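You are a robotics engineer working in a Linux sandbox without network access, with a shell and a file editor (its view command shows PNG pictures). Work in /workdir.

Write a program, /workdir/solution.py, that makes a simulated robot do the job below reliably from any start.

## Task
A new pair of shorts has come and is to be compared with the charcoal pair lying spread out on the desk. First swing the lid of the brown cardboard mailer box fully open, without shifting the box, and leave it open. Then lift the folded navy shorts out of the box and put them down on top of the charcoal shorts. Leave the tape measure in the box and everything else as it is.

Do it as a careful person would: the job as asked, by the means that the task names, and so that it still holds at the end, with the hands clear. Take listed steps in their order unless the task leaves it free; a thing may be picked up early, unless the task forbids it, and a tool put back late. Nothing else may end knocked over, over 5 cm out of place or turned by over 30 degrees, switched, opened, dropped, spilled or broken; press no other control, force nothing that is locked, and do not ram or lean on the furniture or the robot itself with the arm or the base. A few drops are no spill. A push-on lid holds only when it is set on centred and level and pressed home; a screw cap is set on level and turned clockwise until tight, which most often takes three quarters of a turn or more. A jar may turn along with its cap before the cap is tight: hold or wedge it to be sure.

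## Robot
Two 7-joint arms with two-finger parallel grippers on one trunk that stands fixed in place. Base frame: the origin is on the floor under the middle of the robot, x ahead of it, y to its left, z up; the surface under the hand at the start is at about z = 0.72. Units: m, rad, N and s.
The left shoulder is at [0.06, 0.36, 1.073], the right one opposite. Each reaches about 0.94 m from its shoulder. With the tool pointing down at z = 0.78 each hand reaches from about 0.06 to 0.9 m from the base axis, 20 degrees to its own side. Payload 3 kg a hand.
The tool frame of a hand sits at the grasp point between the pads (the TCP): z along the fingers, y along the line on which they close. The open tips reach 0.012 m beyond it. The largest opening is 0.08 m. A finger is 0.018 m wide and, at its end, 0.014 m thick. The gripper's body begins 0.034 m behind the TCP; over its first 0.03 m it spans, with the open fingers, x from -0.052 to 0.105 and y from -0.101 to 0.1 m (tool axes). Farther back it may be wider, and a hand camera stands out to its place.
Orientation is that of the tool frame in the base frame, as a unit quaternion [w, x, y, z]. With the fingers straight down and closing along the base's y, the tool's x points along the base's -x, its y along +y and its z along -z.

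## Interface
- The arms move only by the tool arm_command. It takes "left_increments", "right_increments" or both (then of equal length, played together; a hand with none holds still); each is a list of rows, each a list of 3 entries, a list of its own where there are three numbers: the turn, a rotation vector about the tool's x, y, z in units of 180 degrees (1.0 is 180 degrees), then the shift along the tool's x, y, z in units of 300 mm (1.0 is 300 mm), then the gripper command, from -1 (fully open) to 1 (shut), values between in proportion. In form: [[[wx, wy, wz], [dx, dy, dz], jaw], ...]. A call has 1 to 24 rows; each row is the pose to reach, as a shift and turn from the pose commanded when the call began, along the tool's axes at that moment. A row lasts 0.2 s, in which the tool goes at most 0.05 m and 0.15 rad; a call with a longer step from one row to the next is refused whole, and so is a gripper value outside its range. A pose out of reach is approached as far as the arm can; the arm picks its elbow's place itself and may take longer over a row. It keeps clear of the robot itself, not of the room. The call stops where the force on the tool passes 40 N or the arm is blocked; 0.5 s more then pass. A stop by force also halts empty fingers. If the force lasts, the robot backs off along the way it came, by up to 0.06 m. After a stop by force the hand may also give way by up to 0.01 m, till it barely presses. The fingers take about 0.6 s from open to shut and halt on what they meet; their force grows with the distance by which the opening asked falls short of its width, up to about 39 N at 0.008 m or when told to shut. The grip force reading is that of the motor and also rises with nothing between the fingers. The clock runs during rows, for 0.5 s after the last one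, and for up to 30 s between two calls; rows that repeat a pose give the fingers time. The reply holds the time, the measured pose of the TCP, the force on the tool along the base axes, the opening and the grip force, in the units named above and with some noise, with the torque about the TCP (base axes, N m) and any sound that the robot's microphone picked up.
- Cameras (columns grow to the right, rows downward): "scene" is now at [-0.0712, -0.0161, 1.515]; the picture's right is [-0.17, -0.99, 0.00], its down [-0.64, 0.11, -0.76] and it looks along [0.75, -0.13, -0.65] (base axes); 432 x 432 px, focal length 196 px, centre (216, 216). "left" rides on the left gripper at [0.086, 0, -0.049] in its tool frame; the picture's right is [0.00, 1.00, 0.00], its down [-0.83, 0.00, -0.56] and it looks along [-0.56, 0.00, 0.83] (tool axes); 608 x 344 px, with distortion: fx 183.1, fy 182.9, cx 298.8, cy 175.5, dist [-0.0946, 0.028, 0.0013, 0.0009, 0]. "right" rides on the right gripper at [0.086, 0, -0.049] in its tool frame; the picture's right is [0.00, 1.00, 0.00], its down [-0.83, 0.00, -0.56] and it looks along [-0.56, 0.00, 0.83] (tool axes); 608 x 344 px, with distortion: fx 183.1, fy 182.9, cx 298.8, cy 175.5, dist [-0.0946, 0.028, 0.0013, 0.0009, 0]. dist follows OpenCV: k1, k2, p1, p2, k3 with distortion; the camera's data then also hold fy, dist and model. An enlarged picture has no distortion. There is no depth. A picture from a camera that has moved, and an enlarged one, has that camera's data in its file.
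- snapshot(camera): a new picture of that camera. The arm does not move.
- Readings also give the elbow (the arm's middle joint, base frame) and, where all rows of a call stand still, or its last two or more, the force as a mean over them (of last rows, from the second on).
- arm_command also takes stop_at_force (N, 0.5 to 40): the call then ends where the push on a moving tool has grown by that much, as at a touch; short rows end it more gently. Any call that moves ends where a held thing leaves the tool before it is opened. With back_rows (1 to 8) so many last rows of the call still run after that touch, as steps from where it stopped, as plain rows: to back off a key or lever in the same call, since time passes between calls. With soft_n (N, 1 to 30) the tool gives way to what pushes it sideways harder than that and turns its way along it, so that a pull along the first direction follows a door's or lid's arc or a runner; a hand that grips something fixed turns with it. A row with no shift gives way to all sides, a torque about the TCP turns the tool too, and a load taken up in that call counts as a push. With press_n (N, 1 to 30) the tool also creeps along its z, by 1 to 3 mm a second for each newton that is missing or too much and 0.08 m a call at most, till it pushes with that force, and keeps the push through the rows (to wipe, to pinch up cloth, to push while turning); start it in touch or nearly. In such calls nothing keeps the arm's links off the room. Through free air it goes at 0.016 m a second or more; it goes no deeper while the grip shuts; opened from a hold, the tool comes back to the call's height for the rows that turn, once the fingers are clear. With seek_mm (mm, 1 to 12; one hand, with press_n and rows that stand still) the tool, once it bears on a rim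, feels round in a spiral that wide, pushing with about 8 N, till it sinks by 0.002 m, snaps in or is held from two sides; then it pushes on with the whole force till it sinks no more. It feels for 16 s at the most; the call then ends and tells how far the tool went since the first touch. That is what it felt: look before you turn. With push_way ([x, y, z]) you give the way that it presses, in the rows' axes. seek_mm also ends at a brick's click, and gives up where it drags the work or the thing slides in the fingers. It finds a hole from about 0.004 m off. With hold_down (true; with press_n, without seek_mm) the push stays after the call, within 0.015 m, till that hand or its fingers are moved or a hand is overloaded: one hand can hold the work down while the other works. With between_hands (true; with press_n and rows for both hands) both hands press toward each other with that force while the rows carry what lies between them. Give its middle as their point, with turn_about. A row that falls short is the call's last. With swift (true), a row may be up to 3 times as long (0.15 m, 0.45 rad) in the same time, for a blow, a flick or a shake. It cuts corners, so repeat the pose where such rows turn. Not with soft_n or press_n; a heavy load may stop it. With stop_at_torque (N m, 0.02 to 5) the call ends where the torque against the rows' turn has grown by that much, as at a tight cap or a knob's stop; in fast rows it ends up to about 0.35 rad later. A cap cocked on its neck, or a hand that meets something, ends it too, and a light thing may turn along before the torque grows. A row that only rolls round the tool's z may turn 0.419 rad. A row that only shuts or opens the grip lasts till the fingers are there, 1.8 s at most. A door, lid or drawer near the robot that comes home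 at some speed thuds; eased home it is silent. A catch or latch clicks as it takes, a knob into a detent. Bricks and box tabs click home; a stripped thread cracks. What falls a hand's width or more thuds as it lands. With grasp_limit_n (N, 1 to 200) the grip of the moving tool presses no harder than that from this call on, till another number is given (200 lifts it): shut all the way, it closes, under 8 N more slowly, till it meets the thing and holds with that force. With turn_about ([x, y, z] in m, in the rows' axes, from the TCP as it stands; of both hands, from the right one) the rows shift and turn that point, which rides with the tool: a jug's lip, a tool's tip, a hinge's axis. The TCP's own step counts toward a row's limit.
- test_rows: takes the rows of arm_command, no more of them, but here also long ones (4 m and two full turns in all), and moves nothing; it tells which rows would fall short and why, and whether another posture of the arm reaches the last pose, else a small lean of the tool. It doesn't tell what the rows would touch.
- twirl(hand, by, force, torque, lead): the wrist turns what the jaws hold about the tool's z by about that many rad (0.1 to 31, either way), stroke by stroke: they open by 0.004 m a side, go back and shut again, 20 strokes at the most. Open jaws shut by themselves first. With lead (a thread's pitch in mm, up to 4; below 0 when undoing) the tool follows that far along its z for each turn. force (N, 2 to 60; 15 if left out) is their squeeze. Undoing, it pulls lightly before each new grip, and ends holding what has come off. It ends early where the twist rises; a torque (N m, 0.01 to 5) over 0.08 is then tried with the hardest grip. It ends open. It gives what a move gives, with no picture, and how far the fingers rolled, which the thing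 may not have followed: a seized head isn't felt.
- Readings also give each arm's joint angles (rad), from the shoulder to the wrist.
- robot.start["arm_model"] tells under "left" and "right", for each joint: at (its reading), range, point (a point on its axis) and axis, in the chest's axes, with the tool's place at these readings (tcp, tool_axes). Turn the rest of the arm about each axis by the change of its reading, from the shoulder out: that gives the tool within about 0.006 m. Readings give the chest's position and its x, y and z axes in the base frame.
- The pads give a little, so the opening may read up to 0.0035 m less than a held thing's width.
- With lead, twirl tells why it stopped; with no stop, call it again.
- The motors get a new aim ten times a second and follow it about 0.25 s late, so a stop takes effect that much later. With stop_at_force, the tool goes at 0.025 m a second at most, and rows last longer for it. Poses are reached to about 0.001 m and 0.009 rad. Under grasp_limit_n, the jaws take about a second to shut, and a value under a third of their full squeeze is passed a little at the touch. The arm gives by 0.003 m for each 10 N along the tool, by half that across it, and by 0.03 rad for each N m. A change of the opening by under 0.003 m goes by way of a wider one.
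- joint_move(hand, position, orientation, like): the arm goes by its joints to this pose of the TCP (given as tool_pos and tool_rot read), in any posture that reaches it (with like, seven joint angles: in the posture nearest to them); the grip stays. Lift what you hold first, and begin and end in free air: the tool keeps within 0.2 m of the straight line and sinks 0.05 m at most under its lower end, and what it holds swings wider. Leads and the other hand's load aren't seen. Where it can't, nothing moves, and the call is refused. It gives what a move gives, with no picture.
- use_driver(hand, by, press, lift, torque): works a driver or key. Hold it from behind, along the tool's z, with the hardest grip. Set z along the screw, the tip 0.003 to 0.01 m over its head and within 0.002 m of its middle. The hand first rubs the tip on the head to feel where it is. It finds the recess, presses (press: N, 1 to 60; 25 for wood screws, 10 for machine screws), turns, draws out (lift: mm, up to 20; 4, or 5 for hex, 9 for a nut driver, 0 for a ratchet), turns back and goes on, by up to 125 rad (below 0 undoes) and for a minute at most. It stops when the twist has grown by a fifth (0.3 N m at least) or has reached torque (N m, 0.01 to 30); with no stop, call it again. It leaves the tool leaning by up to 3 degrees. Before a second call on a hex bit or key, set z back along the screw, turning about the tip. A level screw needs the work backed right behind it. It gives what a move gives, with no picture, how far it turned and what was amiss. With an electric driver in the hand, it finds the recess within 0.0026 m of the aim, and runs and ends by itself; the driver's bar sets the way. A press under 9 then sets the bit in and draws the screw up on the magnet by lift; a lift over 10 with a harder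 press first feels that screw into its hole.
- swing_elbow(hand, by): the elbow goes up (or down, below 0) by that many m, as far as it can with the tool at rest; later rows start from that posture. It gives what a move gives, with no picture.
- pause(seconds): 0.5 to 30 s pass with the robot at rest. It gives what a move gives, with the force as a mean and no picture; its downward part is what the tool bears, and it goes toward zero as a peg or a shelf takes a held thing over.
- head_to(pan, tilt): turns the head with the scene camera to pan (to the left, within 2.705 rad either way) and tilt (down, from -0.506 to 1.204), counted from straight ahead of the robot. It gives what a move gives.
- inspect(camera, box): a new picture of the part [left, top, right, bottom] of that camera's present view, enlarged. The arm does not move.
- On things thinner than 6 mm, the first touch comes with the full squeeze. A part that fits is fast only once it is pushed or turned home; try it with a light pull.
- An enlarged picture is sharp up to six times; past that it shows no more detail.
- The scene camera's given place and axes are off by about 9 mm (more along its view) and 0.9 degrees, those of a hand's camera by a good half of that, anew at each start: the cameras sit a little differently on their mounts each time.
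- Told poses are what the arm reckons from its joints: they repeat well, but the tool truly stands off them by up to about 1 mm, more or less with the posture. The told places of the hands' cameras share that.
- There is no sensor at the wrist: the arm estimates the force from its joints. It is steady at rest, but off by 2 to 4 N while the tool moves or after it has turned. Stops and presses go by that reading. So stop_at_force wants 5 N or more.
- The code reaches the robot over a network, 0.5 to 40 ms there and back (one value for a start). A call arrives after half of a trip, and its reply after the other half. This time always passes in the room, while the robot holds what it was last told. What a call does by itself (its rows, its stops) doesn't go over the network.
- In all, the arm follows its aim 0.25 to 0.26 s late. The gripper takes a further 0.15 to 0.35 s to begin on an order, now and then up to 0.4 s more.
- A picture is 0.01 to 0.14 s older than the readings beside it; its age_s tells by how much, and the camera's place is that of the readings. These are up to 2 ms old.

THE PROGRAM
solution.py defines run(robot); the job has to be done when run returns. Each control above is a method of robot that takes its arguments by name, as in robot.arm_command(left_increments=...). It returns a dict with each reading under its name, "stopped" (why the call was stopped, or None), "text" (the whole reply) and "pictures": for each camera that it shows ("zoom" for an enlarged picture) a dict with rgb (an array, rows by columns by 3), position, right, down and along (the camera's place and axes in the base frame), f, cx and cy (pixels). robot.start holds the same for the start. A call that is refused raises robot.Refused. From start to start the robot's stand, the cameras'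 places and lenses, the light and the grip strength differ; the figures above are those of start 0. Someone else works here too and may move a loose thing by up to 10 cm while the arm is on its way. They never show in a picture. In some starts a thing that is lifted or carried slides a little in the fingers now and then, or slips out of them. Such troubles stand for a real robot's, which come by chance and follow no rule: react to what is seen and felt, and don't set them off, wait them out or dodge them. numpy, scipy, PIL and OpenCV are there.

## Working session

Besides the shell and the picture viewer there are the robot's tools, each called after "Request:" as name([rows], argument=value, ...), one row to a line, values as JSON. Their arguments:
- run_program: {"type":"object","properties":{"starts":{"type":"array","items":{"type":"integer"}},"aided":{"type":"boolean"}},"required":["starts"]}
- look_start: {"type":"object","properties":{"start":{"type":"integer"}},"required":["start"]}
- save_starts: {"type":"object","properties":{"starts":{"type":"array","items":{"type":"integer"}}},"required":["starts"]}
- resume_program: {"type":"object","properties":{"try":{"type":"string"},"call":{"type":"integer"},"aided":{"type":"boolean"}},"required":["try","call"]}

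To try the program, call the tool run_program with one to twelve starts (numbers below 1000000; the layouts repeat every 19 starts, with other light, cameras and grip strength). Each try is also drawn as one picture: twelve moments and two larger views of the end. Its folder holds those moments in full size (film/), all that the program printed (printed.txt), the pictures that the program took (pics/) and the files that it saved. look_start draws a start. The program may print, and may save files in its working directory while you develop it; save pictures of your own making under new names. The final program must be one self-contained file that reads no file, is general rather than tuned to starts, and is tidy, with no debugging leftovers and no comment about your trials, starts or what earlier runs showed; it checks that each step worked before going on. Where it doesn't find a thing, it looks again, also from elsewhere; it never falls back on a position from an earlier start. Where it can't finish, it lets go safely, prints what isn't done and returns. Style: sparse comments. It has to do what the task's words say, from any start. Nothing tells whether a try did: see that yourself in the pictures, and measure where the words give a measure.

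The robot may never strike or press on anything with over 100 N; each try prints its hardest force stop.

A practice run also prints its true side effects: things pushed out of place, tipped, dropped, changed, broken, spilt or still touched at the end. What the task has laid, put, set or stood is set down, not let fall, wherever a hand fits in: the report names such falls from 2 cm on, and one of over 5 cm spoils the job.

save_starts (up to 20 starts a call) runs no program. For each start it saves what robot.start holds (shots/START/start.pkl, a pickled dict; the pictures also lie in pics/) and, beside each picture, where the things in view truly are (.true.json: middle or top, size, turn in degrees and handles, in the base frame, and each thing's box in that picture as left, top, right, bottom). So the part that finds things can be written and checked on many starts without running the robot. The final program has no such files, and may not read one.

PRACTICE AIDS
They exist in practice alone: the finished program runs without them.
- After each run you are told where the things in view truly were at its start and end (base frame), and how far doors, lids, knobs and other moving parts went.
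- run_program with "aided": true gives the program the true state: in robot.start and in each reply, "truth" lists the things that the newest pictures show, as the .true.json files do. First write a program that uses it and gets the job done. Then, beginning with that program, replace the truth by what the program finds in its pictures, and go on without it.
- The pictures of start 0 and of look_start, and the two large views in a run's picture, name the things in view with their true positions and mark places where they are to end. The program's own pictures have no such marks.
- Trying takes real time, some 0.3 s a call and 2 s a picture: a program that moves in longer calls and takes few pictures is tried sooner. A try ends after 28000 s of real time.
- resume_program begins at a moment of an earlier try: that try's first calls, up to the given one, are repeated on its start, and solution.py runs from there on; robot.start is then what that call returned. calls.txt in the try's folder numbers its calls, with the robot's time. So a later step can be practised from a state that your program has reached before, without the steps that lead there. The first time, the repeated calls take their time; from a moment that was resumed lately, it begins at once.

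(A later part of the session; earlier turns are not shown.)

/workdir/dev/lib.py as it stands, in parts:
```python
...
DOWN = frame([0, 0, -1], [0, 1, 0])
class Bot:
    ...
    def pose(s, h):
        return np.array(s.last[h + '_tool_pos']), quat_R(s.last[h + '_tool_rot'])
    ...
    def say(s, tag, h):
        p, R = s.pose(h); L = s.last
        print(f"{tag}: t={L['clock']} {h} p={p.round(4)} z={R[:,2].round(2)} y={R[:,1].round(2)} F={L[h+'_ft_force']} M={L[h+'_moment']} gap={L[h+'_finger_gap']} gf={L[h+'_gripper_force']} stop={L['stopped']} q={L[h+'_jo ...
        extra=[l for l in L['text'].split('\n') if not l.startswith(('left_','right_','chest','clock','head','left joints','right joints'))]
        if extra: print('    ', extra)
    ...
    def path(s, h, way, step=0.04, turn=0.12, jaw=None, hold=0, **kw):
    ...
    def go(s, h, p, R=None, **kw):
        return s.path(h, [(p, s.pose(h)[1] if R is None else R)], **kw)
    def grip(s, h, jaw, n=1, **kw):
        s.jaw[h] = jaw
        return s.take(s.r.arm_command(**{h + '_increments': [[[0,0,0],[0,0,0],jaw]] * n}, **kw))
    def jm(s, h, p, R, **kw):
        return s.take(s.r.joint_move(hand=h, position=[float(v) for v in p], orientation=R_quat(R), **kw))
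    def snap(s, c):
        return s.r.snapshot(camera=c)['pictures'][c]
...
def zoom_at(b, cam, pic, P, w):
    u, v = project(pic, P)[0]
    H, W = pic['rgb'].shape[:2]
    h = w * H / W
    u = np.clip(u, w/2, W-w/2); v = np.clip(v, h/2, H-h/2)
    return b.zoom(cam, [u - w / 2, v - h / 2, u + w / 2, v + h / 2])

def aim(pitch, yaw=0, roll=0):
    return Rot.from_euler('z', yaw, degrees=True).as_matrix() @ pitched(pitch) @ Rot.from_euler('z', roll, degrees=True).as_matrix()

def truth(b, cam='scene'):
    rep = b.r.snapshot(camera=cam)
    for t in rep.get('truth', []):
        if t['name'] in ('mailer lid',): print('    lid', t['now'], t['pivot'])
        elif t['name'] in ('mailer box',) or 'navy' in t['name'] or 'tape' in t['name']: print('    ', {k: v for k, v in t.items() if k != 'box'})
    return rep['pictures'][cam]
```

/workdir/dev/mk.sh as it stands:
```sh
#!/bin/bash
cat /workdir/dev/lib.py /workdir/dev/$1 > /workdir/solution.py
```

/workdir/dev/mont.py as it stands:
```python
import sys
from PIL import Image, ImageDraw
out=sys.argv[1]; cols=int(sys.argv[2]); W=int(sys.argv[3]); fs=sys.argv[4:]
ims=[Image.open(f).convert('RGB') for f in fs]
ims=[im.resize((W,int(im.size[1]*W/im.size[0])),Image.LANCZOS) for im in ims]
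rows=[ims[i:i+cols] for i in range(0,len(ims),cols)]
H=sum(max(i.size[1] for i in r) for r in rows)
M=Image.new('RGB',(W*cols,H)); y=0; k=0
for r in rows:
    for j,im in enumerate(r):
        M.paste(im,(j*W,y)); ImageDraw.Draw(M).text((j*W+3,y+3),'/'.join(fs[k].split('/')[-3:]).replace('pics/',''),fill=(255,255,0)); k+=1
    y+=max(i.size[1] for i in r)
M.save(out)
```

```bash
cd /workdir; grep -v navy runs/006_start0/printed.txt | sed -e 's/M=.*gap/gap/' | cut -c1-210; R=runs/006_start0/pics; python3 dev/mont.py pics/m.png 3 560 $(ls $R/*.png | grep -v 000_ | awk 'NR==1||NR==2||NR==4||NR==5||NR==7||NR==8||NR>13')
```

```text
r: t=19.9 right p=[ 0.4503 -0.3307  0.9504] z=[ 0.43  0.75 -0.5 ] y=[-0.87  0.5   0.  ] F=[0.2, 1.7, -1.1] gap=0.08 gf=0.1 stop=None q=[0.188, -0.246, -0.433, 2.819, 1.45, 0.897, -2.487]
30: t=21.8 left p=[0.5215 0.0698 0.9798] z=[ 0.86  0.   -0.5 ] y=[-0.5   0.   -0.86] F=[0.1, 4.0, 0.7] gap=0.08 gf=0.0 stop=None q=[0.356, 0.012, 0.278, 2.45, -1.984, 0.599, -2.304]
    lid 30.7 [0.822, 0.049, 0.815]
     {'name': 'mailer box', 'centre': [0.652, 0.05, 0.767], 'size': [0.4, 0.34, 0.095], 'yaw': -90.0, 'tilt': 0, 'foot_top_z': [0.72, 0.815]}
     {'name': 'tape measure', 'centre': [0.511, -0.11, 0.757], 'size': [0.072, 0.032, 0.067], 'yaw': -90.0, 'tilt': 1, 'foot_top_z': [0.724, 0.791]}
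    lid 30.7 [0.822, 0.049, 0.815]
     {'name': 'mailer box', 'centre': [0.652, 0.05, 0.767], 'size': [0.4, 0.34, 0.095], 'yaw': -90.0, 'tilt': 0, 'foot_top_z': [0.72, 0.815]}
     {'name': 'tape measure', 'centre': [0.511, -0.11, 0.757], 'size': [0.072, 0.032, 0.067], 'yaw': -90.0, 'tilt': 1, 'foot_top_z': [0.724, 0.791]}
25: t=23.7 left p=[0.5126 0.0702 0.9515] z=[ 0.86  0.   -0.5 ] y=[-0.5   0.   -0.86] F=[0.0, 3.6, 2.7] gap=0.08 gf=0.1 stop=None q=[0.37, 0.063, 0.29, 2.47, -2.044, 0.653, -2.218]
    lid 25.7 [0.822, 0.049, 0.815]
     {'name': 'mailer box', 'centre': [0.652, 0.05, 0.767], 'size': [0.4, 0.34, 0.095], 'yaw': -90.0, 'tilt': 0, 'foot_top_z': [0.72, 0.815]}
     {'name': 'tape measure', 'centre': [0.511, -0.11, 0.757], 'size': [0.072, 0.032, 0.067], 'yaw': -90.0, 'tilt': 1, 'foot_top_z': [0.724, 0.791]}
60: t=27.0 left p=[0.6281 0.0703 1.1232] z=[ 0.88  0.   -0.47] y=[-0.47 -0.   -0.88] F=[-0.5, 4.5, 1.7] gap=0.08 gf=0.0 stop=None q=[0.278, 0.003, 0.201, 2.15, -1.67, 0.422, -2.793]
    lid 60.7 [0.822, 0.049, 0.815]
     {'name': 'mailer box', 'centre': [0.652, 0.05, 0.767], 'size': [0.4, 0.34, 0.095], 'yaw': -90.0, 'tilt': 0, 'foot_top_z': [0.72, 0.815]}
    lid 60.7 [0.822, 0.049, 0.815]
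     {'name': 'mailer box', 'centre': [0.652, 0.05, 0.767], 'size': [0.4, 0.34, 0.095], 'yaw': -90.0, 'tilt': 0, 'foot_top_z': [0.72, 0.815]}
55: t=28.8 left p=[0.6062 0.0695 1.1041] z=[ 0.88 -0.   -0.47] y=[-0.47 -0.   -0.88] F=[0.1, 3.1, 1.9] gap=0.08 gf=0.0 stop=None q=[0.29, -0.024, 0.213, 2.217, -1.737, 0.443, -2.7]
    lid 55.8 [0.822, 0.049, 0.815]
     {'name': 'mailer box', 'centre': [0.652, 0.05, 0.767], 'size': [0.4, 0.34, 0.095], 'yaw': -90.0, 'tilt': 0, 'foot_top_z': [0.72, 0.815]}
80: t=31.3 left p=[0.7356 0.0704 1.1794] z=[ 0.88 -0.01 -0.47] y=[-0.47  0.   -0.88] F=[-0.5, 4.2, 0.9] gap=0.08 gf=0.0 stop=None q=[0.229, 0.222, 0.178, 1.794, -1.391, 0.372, -3.175]
    lid 80.9 [0.822, 0.049, 0.815]
     {'name': 'mailer box', 'centre': [0.652, 0.05, 0.767], 'size': [0.4, 0.34, 0.095], 'yaw': -90.0, 'tilt': 0, 'foot_top_z': [0.72, 0.815]}
    lid 80.9 [0.822, 0.049, 0.815]
     {'name': 'mailer box', 'centre': [0.652, 0.05, 0.767], 'size': [0.4, 0.34, 0.095], 'yaw': -90.0, 'tilt': 0, 'foot_top_z': [0.72, 0.815]}
75: t=33.2 left p=[0.7073 0.0693 1.1695] z=[ 0.88  0.   -0.47] y=[-0.47 -0.   -0.88] F=[1.9, 4.2, 4.1] gap=0.08 gf=0.1 stop=None q=[0.246, 0.155, 0.178, 1.89, -1.464, 0.387, -3.074]
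    lid 80.9 [0.822, 0.049, 0.815]
     {'name': 'mailer box', 'centre': [0.652, 0.05, 0.767], 'size': [0.4, 0.34, 0.095], 'yaw': -90.0, 'tilt': 0, 'foot_top_z': [0.72, 0.815]}
85: t=35.5 left p=[0.7615 0.0702 1.1887] z=[ 0.91  0.01 -0.4 ] y=[-0.4   0.01 -0.91] F=[0.3, 4.5, 1.6] gap=0.08 gf=0.0 stop=None q=[0.241, 0.284, 0.159, 1.696, -1.51, 0.384, -3.089]
    lid 85.9 [0.822, 0.049, 0.815]
95: t=38.0 left p=[0.8229 0.0703 1.1966] z=[ 0.91 -0.01 -0.41] y=[-0.41  0.   -0.91] F=[-0.5, 3.8, -1.6] gap=0.08 gf=0.1 stop=None q=[0.208, 0.464, 0.176, 1.45, -1.368, 0.37, -3.281]
    lid 95.9 [0.822, 0.049, 0.816]
100: t=39.7 left p=[0.8522 0.0701 1.1967] z=[ 0.91  0.   -0.41] y=[-0.41 -0.   -0.91] F=[-1.3, 4.4, -1.4] gap=0.08 gf=0.0 stop=None q=[0.197, 0.567, 0.195, 1.312, -1.297, 0.394, -3.382]
    lid 100.8 [0.822, 0.049, 0.816]
105: t=41.6 left p=[0.8832 0.0701 1.1948] z=[ 0.91  0.   -0.41] y=[-0.41  0.   -0.91] F=[-0.9, 4.3, -0.8] gap=0.08 gf=0.3 stop=None q=[0.188, 0.689, 0.223, 1.143, -1.227, 0.417, -3.499]
    lid 106.0 [0.823, 0.049, 0.816]
110: t=43.4 left p=[0.9122 0.0692 1.1895] z=[ 0.92 -0.01 -0.4 ] y=[-0.4  -0.   -0.92] F=[0.4, 4.9, 0.2] gap=0.08 gf=0.0 stop=None q=[0.185, 0.834, 0.26, 0.942, -1.157, 0.436, -3.625]
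    lid 110.2 [0.825, 0.048, 0.815]
    lid 110.2 [0.825, 0.048, 0.815]
    lid 110.2 [0.825, 0.048, 0.815]
     {'name': 'tape measure', 'centre': [0.514, -0.11, 0.757], 'size': [0.072, 0.032, 0.067], 'yaw': -90.0, 'tilt': 1, 'foot_top_z': [0.724, 0.791]}
```

View /workdir/pics/m.png

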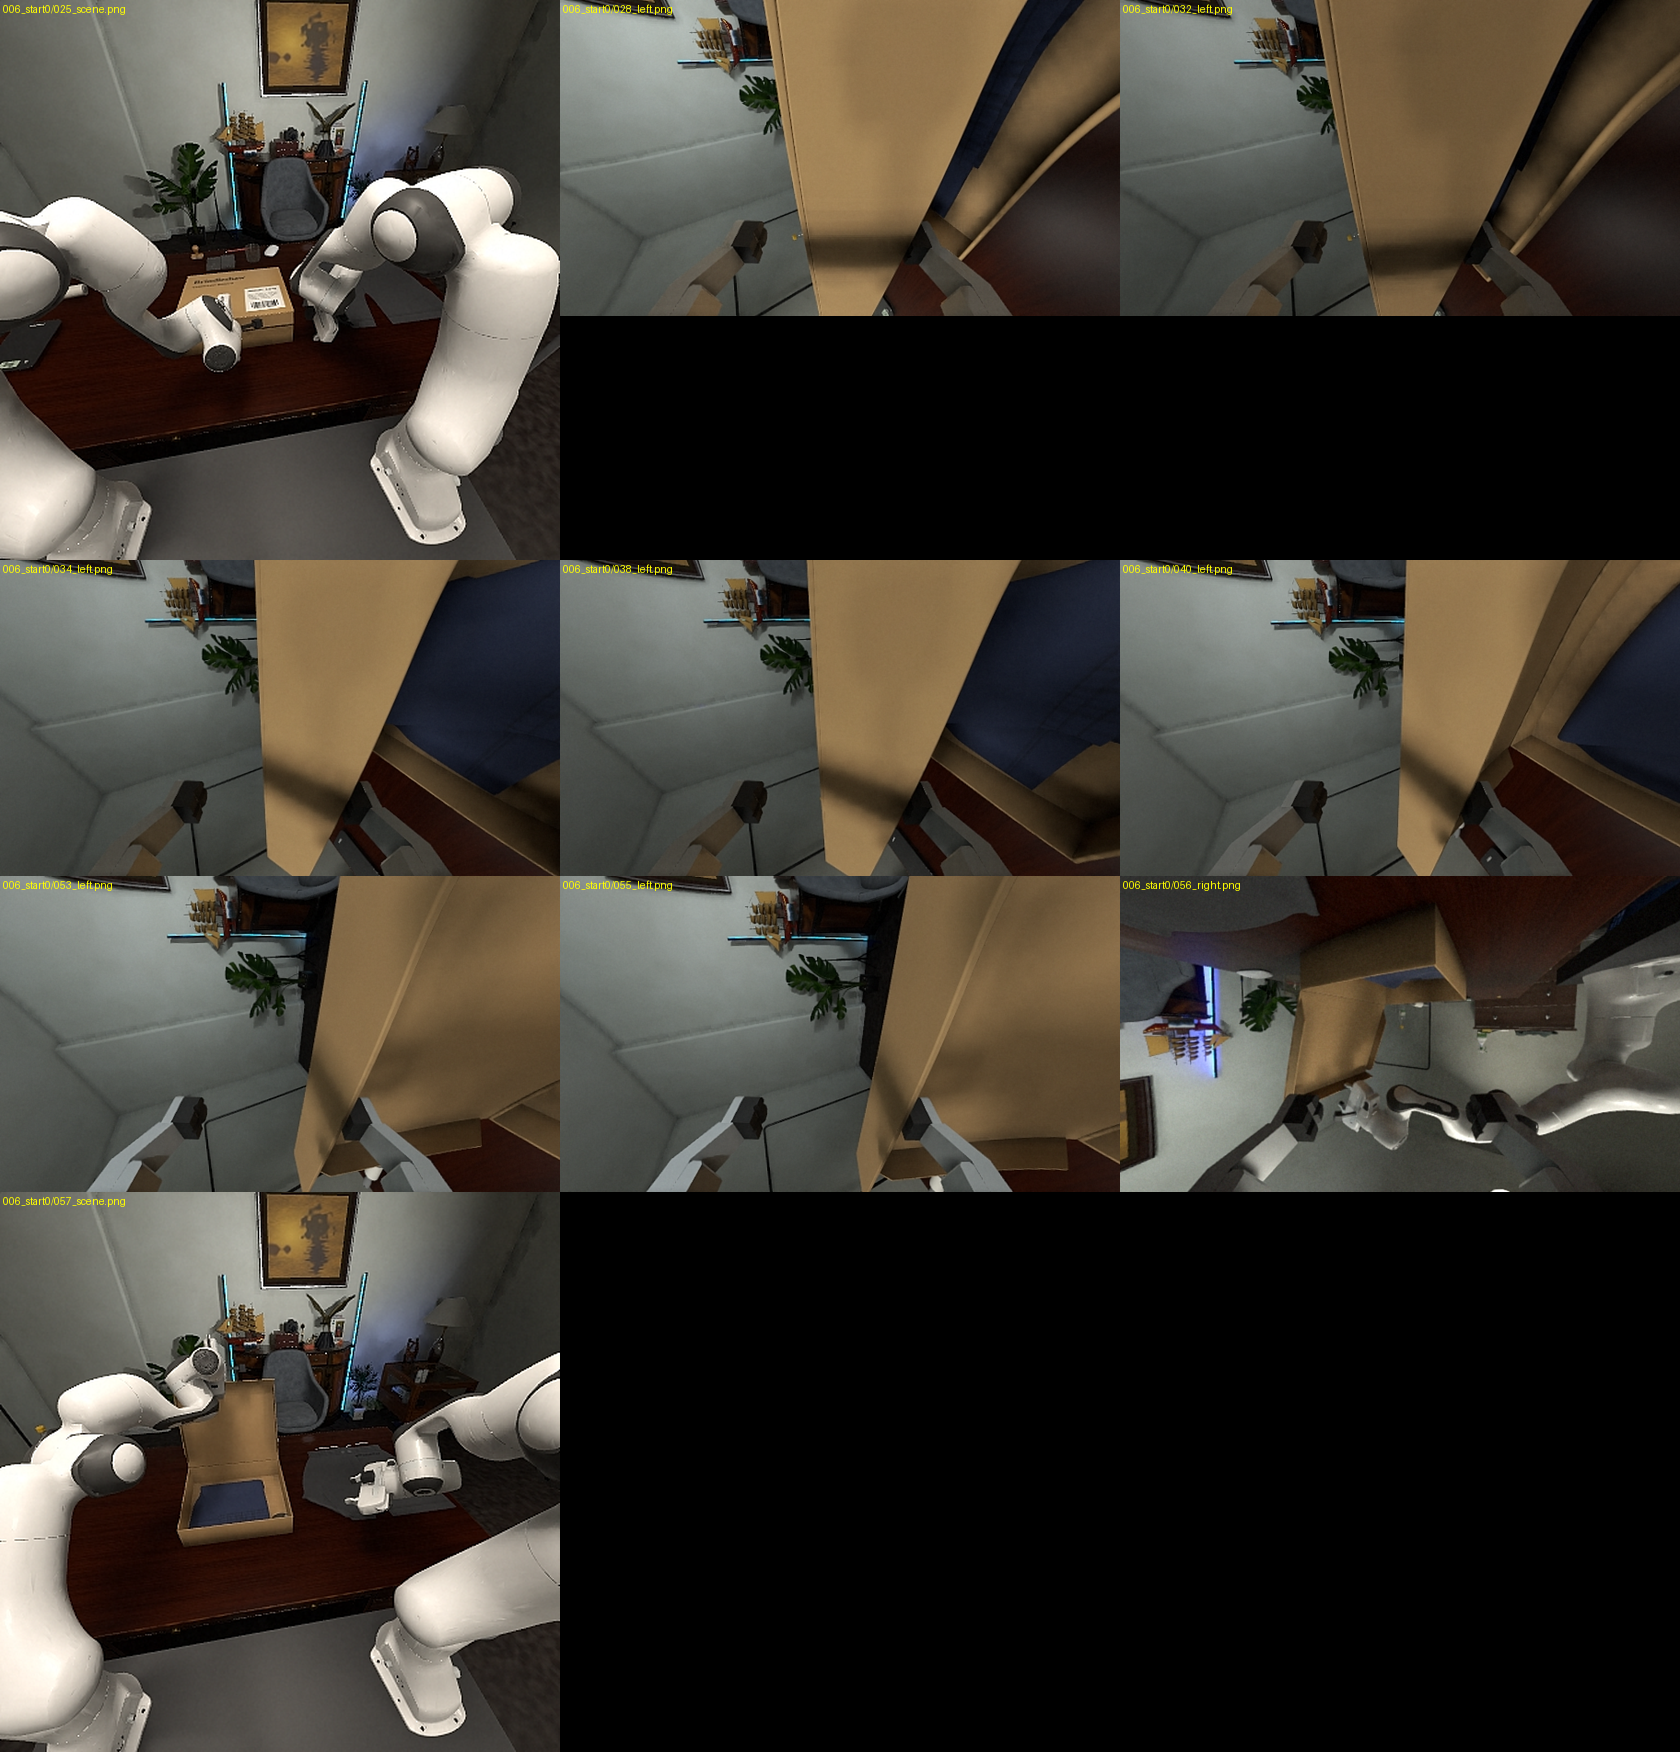

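```bash
cd /workdir; cat runs/006_start0/calls.txt | sed -n '30,42p'; cat > dev/e5.py <<'EOF'

PIV = np.array([0.822, 0.07, 0.815])
def lidpt(th, r, n):
    t = np.radians(th)
    return PIV + r * np.array([-np.cos(t), 0, np.sin(t)]) + n * np.array([np.sin(t), 0, np.cos(t)])
def push(th, a, r, back=0.0, yaw=0):
    R = aim(a, yaw, -90)
    return lidpt(th, r, -back) - 0.012 * R[:, 2], R

def run(robot):
    b = Bot(robot)
    p, R = b.pose('left')
    b.go('left', p + [-0.04, 0, -0.01], step=0.02); b.say('back', 'left')
    b.go('left', *push(81, 85, 0.27, 0.09), jaw=1); b.say('pre', 'left')
    truth(b, 'left')
    b.path('left', [push(81, 85, 0.27, 0.01)] + [push(t, 85, 0.27) for t in (85, 90, 95, 100, 105)], step=0.012); b.say('105', 'left')
    truth(b, 'left')
    for t in (108, 110, 111, 112, 113):
        b.path('left', [push(t, 85, 0.27)], step=0.006, hold=2); b.say(str(t), 'left')
        truth(b, 'left')
    b.path('left', [push(112, 85, 0.27, 0.05), ([0.6, 0.2, 1.15], aim(60, 0, -90))]); b.say('out', 'left')
    b.jm('left', [0.45, 0.36, 1.2], DOWN, like=[0.251, -0.255, 0.178, 1.62, 0.045, 1.773, 0.433]); b.say('park', 'left')
    truth(b)
    b.go('right', [0.5, -0.2, 1.05], DOWN)
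    b.go('right', [0.56, 0.05, 1.0], DOWN); b.say('look', 'right')
    p = truth(b, 'right'); zoom_at(b, 'right', p, [0.65, 0.05, 0.74], 300)
    b.go('right', [0.62, 0.05, 0.86], DOWN); b.say('look', 'right')
    p = b.snap('right')
    b.go('right', [0.65, -0.03, 0.86], aim(0, 90)); b.say('look', 'right')
    p = b.snap('right')
EOF
dev/mk.sh e5.py
```

```text
30 27.0 s snapshot
31 28.8 s arm_command
32 28.8 s snapshot
33 31.3 s arm_command
34 31.3 s snapshot
35 31.3 s snapshot
36 33.2 s arm_command
37 33.2 s snapshot
38 35.5 s arm_command
39 35.5 s snapshot
40 38.0 s arm_command
41 38.0 s snapshot
42 39.7 s arm_command
```

Request:
resume_program(try="006_start0", call=37, aided=true)

```text
start 0: the program ran to its end; ended at 64 s after 26 calls; force stops 0; side effects: none; picture: runs/007_start0/film.png
truly, at the start (base frame, m): mailer lid middle [0.627, 0.05, 0.812], turned to -0.0 degrees (shut 0.0, open 112.0); charcoal shorts middle [0.739, -0.533, 0.723], its own corners (two of the hem, then the upper outer ends) [[0.495, -0.848, 0.722], [0.672, -0.356, 0.726], [0.975, -0.331, 0.722], [0.975, -0.73, 0.724]], the middle of its top edge [0.974, -0.53, 0.729], 100% lying open
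truly, at the end (base frame, m): mailer lid middle [0.894, 0.049, 0.996], turned to 111.9 degrees (shut 0.0, open 112.0); navy shorts middle [0.658, 0.066, 0.734], its own corners (two of the hem, then the upper outer ends) [[0.548, 0.245, 0.726], [0.547, 0.235, 0.731], [0.539, 0.117, 0.738], [0.545, 0.125, 0.74]], the middle of its top edge [0.549, -0.073, 0.737], 30% lying open; charcoal shorts middle [0.739, -0.533, 0.723], its own corners (two of the hem, then the upper outer ends) [[0.495, -0.848, 0.722], [0.672, -0.356, 0.726], [0.975, -0.331, 0.722], [0.975, -0.73, 0.724]], the middle of its top edge [0.974, -0.53, 0.729], 100% lying open; mailer box middle [0.656, 0.05, 0.767], turned -90.0 degrees; tape measure middle [0.514, -0.109, 0.757], turned -90.0 degrees; wide desk drawer middle [0.434, 0.045, 0.614], slid to 0.0 (shut 0.0, open 0.328); ink pad middle [1.025, 0.125, 0.728], turned 0.0 degrees
truly, parts that move: mailer lid turns from 0 (shut) to 112 (open) degrees: -0 at the start, -0 to 112 on the way, 111.9 at the end; wide desk drawer slides from 0 (shut) to 328 (open) mm: 0 at the start, 0 to 0 on the way, 0 at the end
.6, 6.9] M=[-0.13, -0.26, -0.5] gap=0.0 gf=30.1 stop=None q=[0.253, 0.929, 0.141, 1.011, -2.292, 0.466, -2.457]
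    lid 112.0 [0.827, 0.049, 0.815]
     {'name': 'mailer box', 'centre': [0.656, 0.05, 0.769], 'size': [0.4, 0.34, 0.095], 'yaw': -90.0, 'tilt': 1, 'foot_top_z': [0.72, 0.819]}
out: t=48.8 left p=[0.6025 0.2022 1.1481] z=[ 0.86  0.   -0.5 ] y=[-0.5   0.01 -0.86] F=[0.2, 3.6, 2.4] M=[-0.18, -0.12, -0.48] gap=0.0 gf=30.4 stop=None q=[0.138, -0.225, 0.049, 2.349, -1.676, 0.157, -2.939]
park: t=53.3 left p=[0.45   0.36   1.2001] z=[ 0.  0. -1.] y=[-0.  1. -0.] F=[1.3, -0.4, -0.2] M=[-0.03, 0.03, -0.14] gap=0.0 gf=30.4 stop=None q=[-0.248, -0.548, 0.192, 2.265, 0.101, 1.415, -0.098]
    lid 111.9 [0.826, 0.049, 0.815]
     {'name': 'navy shorts', 'centre': [0.658, 0.066, 0.734], 'corners': [[0.77, -0.068, 0.727], [0.768, 0.212, 0.725], [0.548, 0.245, 0.726], [0.549, -0.073, 0.737]], 'top_z': 0.765, 'own_corners': [[0.548, 0.245, 0.726], [0.547, 0.235, 0.731], [0.539, 0.117, 0.738], [0.545, 0.125, 0.74]], 'lies_open': 0.3, 'neck': [0.549, -0.073, 0.737]}
     {'name': 'tape measure', 'centre': [0.514, -0.109, 0.757], 'size': [0.072, 0.032, 0.067], 'yaw': -90.0, 'tilt': 1, 'foot_top_z': [0.724, 0.791]}
look: t=59.0 right p=[0.5592 0.0498 1.0014] z=[-0. -0. -1.] y=[-0.  1. -0.] F=[0.4, 1.9, -1.0] M=[-0.2, -0.11, -0.17] gap=0.08 gf=0.0 stop=None q=[0.063, 0.456, 0.717, 1.754, -0.339, 1.061, 0.899]
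    lid 111.9 [0.826, 0.049, 0.815]
     {'name': 'navy shorts', 'centre': [0.658, 0.066, 0.734], 'corners': [[0.77, -0.068, 0.727], [0.768, 0.212, 0.725], [0.548, 0.245, 0.726], [0.549, -0.073, 0.737]], 'top_z': 0.765, 'own_corners': [[0.548, 0.245, 0.726], [0.547, 0.235, 0.731], [0.539, 0.117, 0.738], [0.545, 0.125, 0.74]], 'lies_open': 0.3, 'neck': [0.549, -0.073, 0.737]}
     {'name': 'mailer box', 'centre': [0.656, 0.05, 0.767], 'size': [0.4, 0.34, 0.095], 'yaw': -90.0, 'tilt': 0, 'foot_top_z': [0.72, 0.815]}
     {'name': 'tape measure', 'centre': [0.514, -0.109, 0.757], 'size': [0.072, 0.032, 0.067], 'yaw': -90.0, 'tilt': 1, 'foot_top_z': [0.724, 0.791]}
look: t=61.1 right p=[0.6207 0.0509 0.8596] z=[-0.    0.01 -1.  ] y=[-0.    1.    0.01] F=[0.1, 1.2, 0.4] M=[0.04, 0.06, -0.13] gap=0.08 gf=0.0 stop=None q=[0.182, 0.789, 0.55, 1.588, -0.487, 0.902, 0.902]
look: t=64.4 right p=[ 0.6498 -0.0296  0.8607] z=[-0.  0. -1.] y=[-1. -0.  0.] F=[-0.1, 2.9, -3.3] M=[-0.09, 0.26, -0.14] gap=0.08 gf=0.1 stop=None q=[-0.161, 0.853, 0.812, 1.658, -0.73, 0.96, -0.653]
```

```bash
cd /workdir; D=$(ls -d runs/* | tail -1); grep -v navy $D/printed.txt | sed -e 's/M=.*gap/gap/' | cut -c1-210; R=$D/pics; python3 dev/mont.py pics/m.png 2 860 $(ls $R/*.png | tail -4)
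```

```text
back: t=34.3 left p=[0.6664 0.0696 1.1594] z=[ 0.89  0.   -0.47] y=[-0.47 -0.   -0.89] F=[1.7, 4.2, 1.5] gap=0.08 gf=0.0 stop=None q=[0.26, 0.058, 0.187, 2.023, -1.532, 0.4, -2.971]
pre: t=35.6 left p=[0.6791 0.0705 1.0694] z=[ 1.    0.   -0.08] y=[-0.08  0.   -1.  ] F=[-0.4, 4.7, 2.4] gap=0.0 gf=30.5 stop=None q=[0.328, 0.222, 0.209, 2.11, -2.388, 0.843, -2.136]
    lid 80.9 [0.822, 0.049, 0.815]
     {'name': 'mailer box', 'centre': [0.652, 0.05, 0.767], 'size': [0.4, 0.34, 0.095], 'yaw': -90.0, 'tilt': 0, 'foot_top_z': [0.72, 0.815]}
105: t=39.7 left p=[0.8801 0.0703 1.0752] z=[ 1.    0.   -0.09] y=[-0.09  0.   -1.  ] F=[-1.0, 4.7, 2.0] gap=0.0 gf=30.3 stop=None q=[0.262, 0.764, 0.141, 1.257, -2.34, 0.532, -2.374]
    lid 105.8 [0.822, 0.049, 0.815]
     {'name': 'mailer box', 'centre': [0.652, 0.05, 0.767], 'size': [0.4, 0.34, 0.095], 'yaw': -90.0, 'tilt': 0, 'foot_top_z': [0.72, 0.815]}
108: t=41.2 left p=[0.8933 0.0696 1.072 ] z=[ 1.    0.   -0.09] y=[-0.09  0.   -1.  ] F=[-0.7, 4.2, 2.5] gap=0.0 gf=30.5 stop=None q=[0.258, 0.82, 0.141, 1.171, -2.32, 0.506, -2.407]
    lid 108.9 [0.822, 0.049, 0.815]
     {'name': 'mailer box', 'centre': [0.652, 0.05, 0.767], 'size': [0.4, 0.34, 0.095], 'yaw': -90.0, 'tilt': 0, 'foot_top_z': [0.72, 0.815]}
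110: t=42.5 left p=[0.9022 0.0703 1.0705] z=[ 1.   -0.01 -0.09] y=[-0.09 -0.   -1.  ] F=[0.5, 4.5, 3.8] gap=0.0 gf=29.9 stop=None q=[0.251, 0.86, 0.143, 1.108, -2.309, 0.476, -2.423]
    lid 110.9 [0.822, 0.049, 0.815]
     {'name': 'mailer box', 'centre': [0.652, 0.05, 0.767], 'size': [0.4, 0.34, 0.095], 'yaw': -90.0, 'tilt': 0, 'foot_top_z': [0.72, 0.815]}
111: t=43.7 left p=[0.9071 0.0694 1.0675] z=[ 1.    0.   -0.09] y=[-0.09 -0.   -1.  ] F=[-0.6, 4.7, 3.2] gap=0.0 gf=30.5 stop=None q=[0.253, 0.888, 0.143, 1.072, -2.286, 0.478, -2.449]
    lid 112.0 [0.822, 0.049, 0.815]
     {'name': 'mailer box', 'centre': [0.652, 0.05, 0.767], 'size': [0.4, 0.34, 0.095], 'yaw': -90.0, 'tilt': 0, 'foot_top_z': [0.72, 0.815]}
112: t=44.8 left p=[0.91   0.0693 1.0681] z=[ 1.    0.   -0.09] y=[-0.09 -0.01 -1.  ] F=[-2.3, 2.8, 3.3] gap=0.0 gf=30.2 stop=None q=[0.251, 0.902, 0.143, 1.047, -2.279, 0.468, -2.457]
    lid 112.0 [0.825, 0.049, 0.815]
     {'name': 'mailer box', 'centre': [0.655, 0.05, 0.767], 'size': [0.4, 0.34, 0.095], 'yaw': -90.0, 'tilt': 0, 'foot_top_z': [0.72, 0.815]}
113: t=46.1 left p=[0.915  0.0698 1.0669] z=[ 1.    0.   -0.08] y=[-0.08  0.   -1.  ] F=[-4.6, 3.6, 6.9] gap=0.0 gf=30.1 stop=None q=[0.253, 0.929, 0.141, 1.011, -2.292, 0.466, -2.457]
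    lid 112.0 [0.827, 0.049, 0.815]
     {'name': 'mailer box', 'centre': [0.656, 0.05, 0.769], 'size': [0.4, 0.34, 0.095], 'yaw': -90.0, 'tilt': 1, 'foot_top_z': [0.72, 0.819]}
out: t=48.8 left p=[0.6025 0.2022 1.1481] z=[ 0.86  0.   -0.5 ] y=[-0.5   0.01 -0.86] F=[0.2, 3.6, 2.4] gap=0.0 gf=30.4 stop=None q=[0.138, -0.225, 0.049, 2.349, -1.676, 0.157, -2.939]
park: t=53.3 left p=[0.45   0.36   1.2001] z=[ 0.  0. -1.] y=[-0.  1. -0.] F=[1.3, -0.4, -0.2] gap=0.0 gf=30.4 stop=None q=[-0.248, -0.548, 0.192, 2.265, 0.101, 1.415, -0.098]
    lid 111.9 [0.826, 0.049, 0.815]
     {'name': 'tape measure', 'centre': [0.514, -0.109, 0.757], 'size': [0.072, 0.032, 0.067], 'yaw': -90.0, 'tilt': 1, 'foot_top_z': [0.724, 0.791]}
look: t=59.0 right p=[0.5592 0.0498 1.0014] z=[-0. -0. -1.] y=[-0.  1. -0.] F=[0.4, 1.9, -1.0] gap=0.08 gf=0.0 stop=None q=[0.063, 0.456, 0.717, 1.754, -0.339, 1.061, 0.899]
    lid 111.9 [0.826, 0.049, 0.815]
     {'name': 'mailer box', 'centre': [0.656, 0.05, 0.767], 'size': [0.4, 0.34, 0.095], 'yaw': -90.0, 'tilt': 0, 'foot_top_z': [0.72, 0.815]}
     {'name': 'tape measure', 'centre': [0.514, -0.109, 0.757], 'size': [0.072, 0.032, 0.067], 'yaw': -90.0, 'tilt': 1, 'foot_top_z': [0.724, 0.791]}
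look: t=61.1 right p=[0.6207 0.0509 0.8596] z=[-0.    0.01 -1.  ] y=[-0.    1.    0.01] F=[0.1, 1.2, 0.4] gap=0.08 gf=0.0 stop=None q=[0.182, 0.789, 0.55, 1.588, -0.487, 0.902, 0.902]
look: t=64.4 right p=[ 0.6498 -0.0296  0.8607] z=[-0.  0. -1.] y=[-1. -0.  0.] F=[-0.1, 2.9, -3.3] gap=0.08 gf=0.1 stop=None q=[-0.161, 0.853, 0.812, 1.658, -0.73, 0.96, -0.653]
```

View /workdir/pics/m.png

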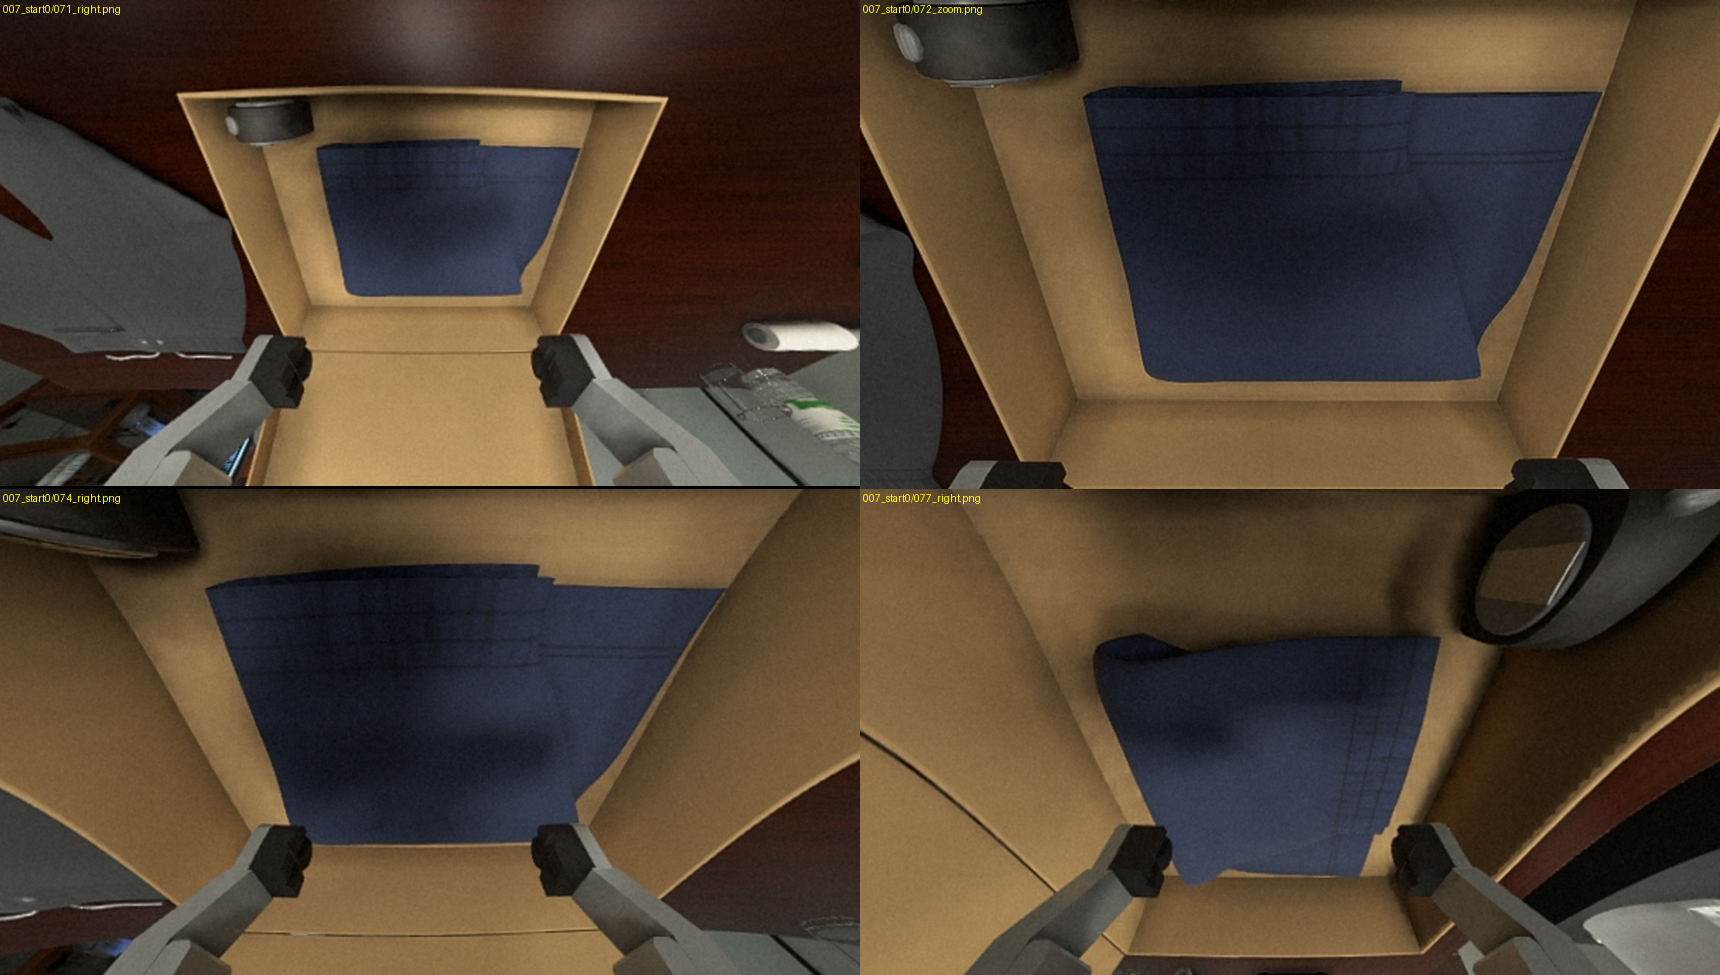

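```bash
cd /workdir; tail -8 runs/007_start0/calls.txt; python3 - <<'EOF'
s=open('dev/lib.py').read()
s=s.replace("""        elif t['name'] in ('mailer box',) or 'navy' in t['name'] or 'tape' in t['name']: print('    ', {k: v for k, v in t.items() if k != 'box'})""","""        elif t['name'] in ('mailer box', 'tape measure'): print('    ', t['name'], t['centre'], t['yaw'], t['tilt'])
        elif 'shorts' in t['name']: print('    ', t['name'], t['centre'], 'top', t['top_z'], 'open', t['lies_open'], t['corners'])""")
s=s.replace(""" M={L[h+'_moment']}""","")
open('dev/lib.py','w').write(s)
EOF
cat > dev/e6.py <<'EOF'

def run(robot):
    b = Bot(robot)
    b.go('left', [0.50, 0.36, 1.02], aim(20, -60, 0), jaw=-1); b.say('cam', 'left')
    G = np.array([0.66, 0.05, 0.0])
    b.go('right', G + [0, 0, 0.86], DOWN)
    b.go('right', G + [0, 0, 0.775], DOWN, step=0.02); b.say('pre', 'right')
    b.go('right', G + [0, 0, 0.725], DOWN, step=0.005, stop_at_force=6); b.say('touch', 'right')
    b.snap('right')
    b.grip('right', -1, 4, press_n=8); b.say('press', 'right')
    b.grip('right', 1, 8, press_n=8); b.say('shut', 'right')
    b.snap('right')
    b.go('right', G + [0, 0, 0.80], DOWN, step=0.015); b.say('up', 'right')
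    truth(b, 'right'); b.snap('left')
    b.go('right', G + [0, 0, 0.90], DOWN, step=0.02); b.say('up', 'right')
    truth(b, 'right'); b.snap('left')
    b.go('right', G + [0, 0, 1.08], DOWN, step=0.02); b.say('up', 'right')
    truth(b, 'right'); b.snap('left'); b.snap('scene')
EOF
dev/mk.sh e6.py
```

```text
56 56.4 s arm_command
57 59.0 s arm_command
58 59.0 s snapshot
59 59.0 s inspect
60 61.1 s arm_command
61 61.1 s snapshot
62 64.4 s arm_command
63 64.4 s snapshot
```

Request:
resume_program(try="007_start0", call=63, aided=true)

```text
start 0: the program ran to its end; ended at 88 s after 18 calls; force stops 0; side effects: navy shorts is still touched; picture: runs/008_start0/film.png
truly, at the start (base frame, m): mailer lid middle [0.627, 0.05, 0.812], turned to -0.0 degrees (shut 0.0, open 112.0); charcoal shorts middle [0.739, -0.533, 0.723], its own corners (two of the hem, then the upper outer ends) [[0.495, -0.848, 0.722], [0.672, -0.356, 0.726], [0.975, -0.331, 0.722], [0.975, -0.73, 0.724]], the middle of its top edge [0.974, -0.53, 0.729], 100% lying open
truly, at the end (base frame, m): mailer lid middle [0.895, 0.049, 0.995], turned to 112.0 degrees (shut 0.0, open 112.0); navy shorts middle [0.663, 0.058, 0.86], its own corners (two of the hem, then the upper outer ends) [[0.675, 0.182, 0.725], [0.583, 0.165, 0.726], [0.576, -0.009, 0.772], [0.592, 0.082, 0.998]], the middle of its top edge [0.568, 0.03, 0.959], 17% lying open; charcoal shorts middle [0.739, -0.533, 0.723], its own corners (two of the hem, then the upper outer ends) [[0.495, -0.848, 0.722], [0.672, -0.356, 0.726], [0.975, -0.331, 0.722], [0.975, -0.73, 0.724]], the middle of its top edge [0.974, -0.53, 0.729], 100% lying open; mailer box middle [0.656, 0.05, 0.767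], turned -90.0 degrees; tape measure middle [0.514, -0.109, 0.757], turned -90.0 degrees
truly, parts that move: mailer lid turns from 0 (shut) to 112 (open) degrees: -0 at the start, -0 to 112 on the way, 112 at the end; wide desk drawer slides from 0 (shut) to 328 (open) mm: 0 at the start, 0 to 0 on the way, 0 at the end
the row's line, as far along as the tool got q=[0.253, 1.082, 0.464, 1.337, -0.555, 0.846, 0.869]
     ["stopped in row 8 (right hand): the force on the tool changed by as much as was asked; the commanded pose now lies on the row's line, as far along as the tool got"]
press: t=75.1 right p=[0.6607 0.0503 0.7473] z=[ 0.01  0.   -1.  ] y=[-0.  1.  0.] F=[-0.5, 1.0, 7.3] gap=0.08 gf=0.1 stop=None q=[0.255, 1.086, 0.463, 1.335, -0.557, 0.843, 0.869]
shut: t=82.0 right p=[0.6617 0.0502 0.7458] z=[ 0.01 -0.   -1.  ] y=[ 0.  1. -0.] F=[-1.2, 0.1, 8.0] gap=0.0047 gf=6.7 stop=None q=[0.262, 1.091, 0.456, 1.326, -0.555, 0.848, 0.871]
up: t=83.8 right p=[0.659  0.0494 0.7965] z=[-0.    0.01 -1.  ] y=[0.   1.   0.01] F=[0.4, 0.4, -0.6] gap=0.0027 gf=39.1 stop=None q=[0.232, 0.984, 0.487, 1.389, -0.515, 0.895, 0.855]
    lid 112.0 [0.826, 0.049, 0.815]
     navy shorts [0.656, 0.067, 0.74] top 0.805 open 0.29 [[0.762, 0.21, 0.745], [0.548, 0.245, 0.726], [0.549, -0.051, 0.754], [0.764, -0.065, 0.755]]
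     charcoal shorts [0.739, -0.533, 0.723] top 0.743 open 1.0 [[0.975, -0.73, 0.724], [0.975, -0.331, 0.722], [0.64, -0.228, 0.731], [0.495, -0.848, 0.722]]
     mailer box [0.656, 0.05, 0.767] -90.0 0
     tape measure [0.514, -0.109, 0.757] -90.0 1
up: t=85.5 right p=[0.6598 0.0502 0.8998] z=[-0.01 -0.   -1.  ] y=[-0.  1. -0.] F=[-0.4, 0.0, -1.9] gap=0.0025 gf=39.3 stop=None q=[0.209, 0.819, 0.531, 1.4, -0.44, 1.047, 0.824]
    lid 112.0 [0.826, 0.049, 0.815]
     navy shorts [0.646, 0.071, 0.766] top 0.908 open 0.23 [[0.734, -0.058, 0.807], [0.706, 0.227, 0.727], [0.548, 0.245, 0.726], [0.553, -0.045, 0.728]]
     charcoal shorts [0.739, -0.533, 0.723] top 0.743 open 1.0 [[0.975, -0.73, 0.724], [0.975, -0.331, 0.722], [0.64, -0.228, 0.731], [0.495, -0.848, 0.722]]
     mailer box [0.656, 0.05, 0.767] -90.0 0
     tape measure [0.514, -0.109, 0.757] -90.0 1
up: t=88.0 right p=[0.659  0.0505 1.08  ] z=[ 0.01 -0.   -1.  ] y=[-0.  1. -0.] F=[-0.2, -0.3, -0.5] gap=0.0025 gf=38.8 stop=None q=[0.216, 0.661, 0.588, 1.19, -0.36, 1.384, 0.768]
    lid 112.0 [0.826, 0.049, 0.815]
     navy shorts [0.663, 0.058, 0.859] top 1.088 open 0.17 [[0.745, -0.019, 0.755], [0.707, 0.195, 0.806], [0.583, 0.165, 0.726], [0.625, -0.057, 0.783]]
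     charcoal shorts [0.739, -0.533, 0.723] top 0.743 open 1.0 [[0.975, -0.73, 0.724], [0.975, -0.331, 0.722], [0.64, -0.228, 0.731], [0.495, -0.848, 0.722]]
     mailer box [0.656, 0.05, 0.767] -90.0 0
     tape measure [0.514, -0.109, 0.757] -90.0 1
```

```bash
cd /workdir; D=$(ls -d runs/* | tail -1); R=$D/pics; python3 dev/mont.py pics/m.png 3 560 $(ls $R/*.png | tail -9)
```

```text
(no output)
```

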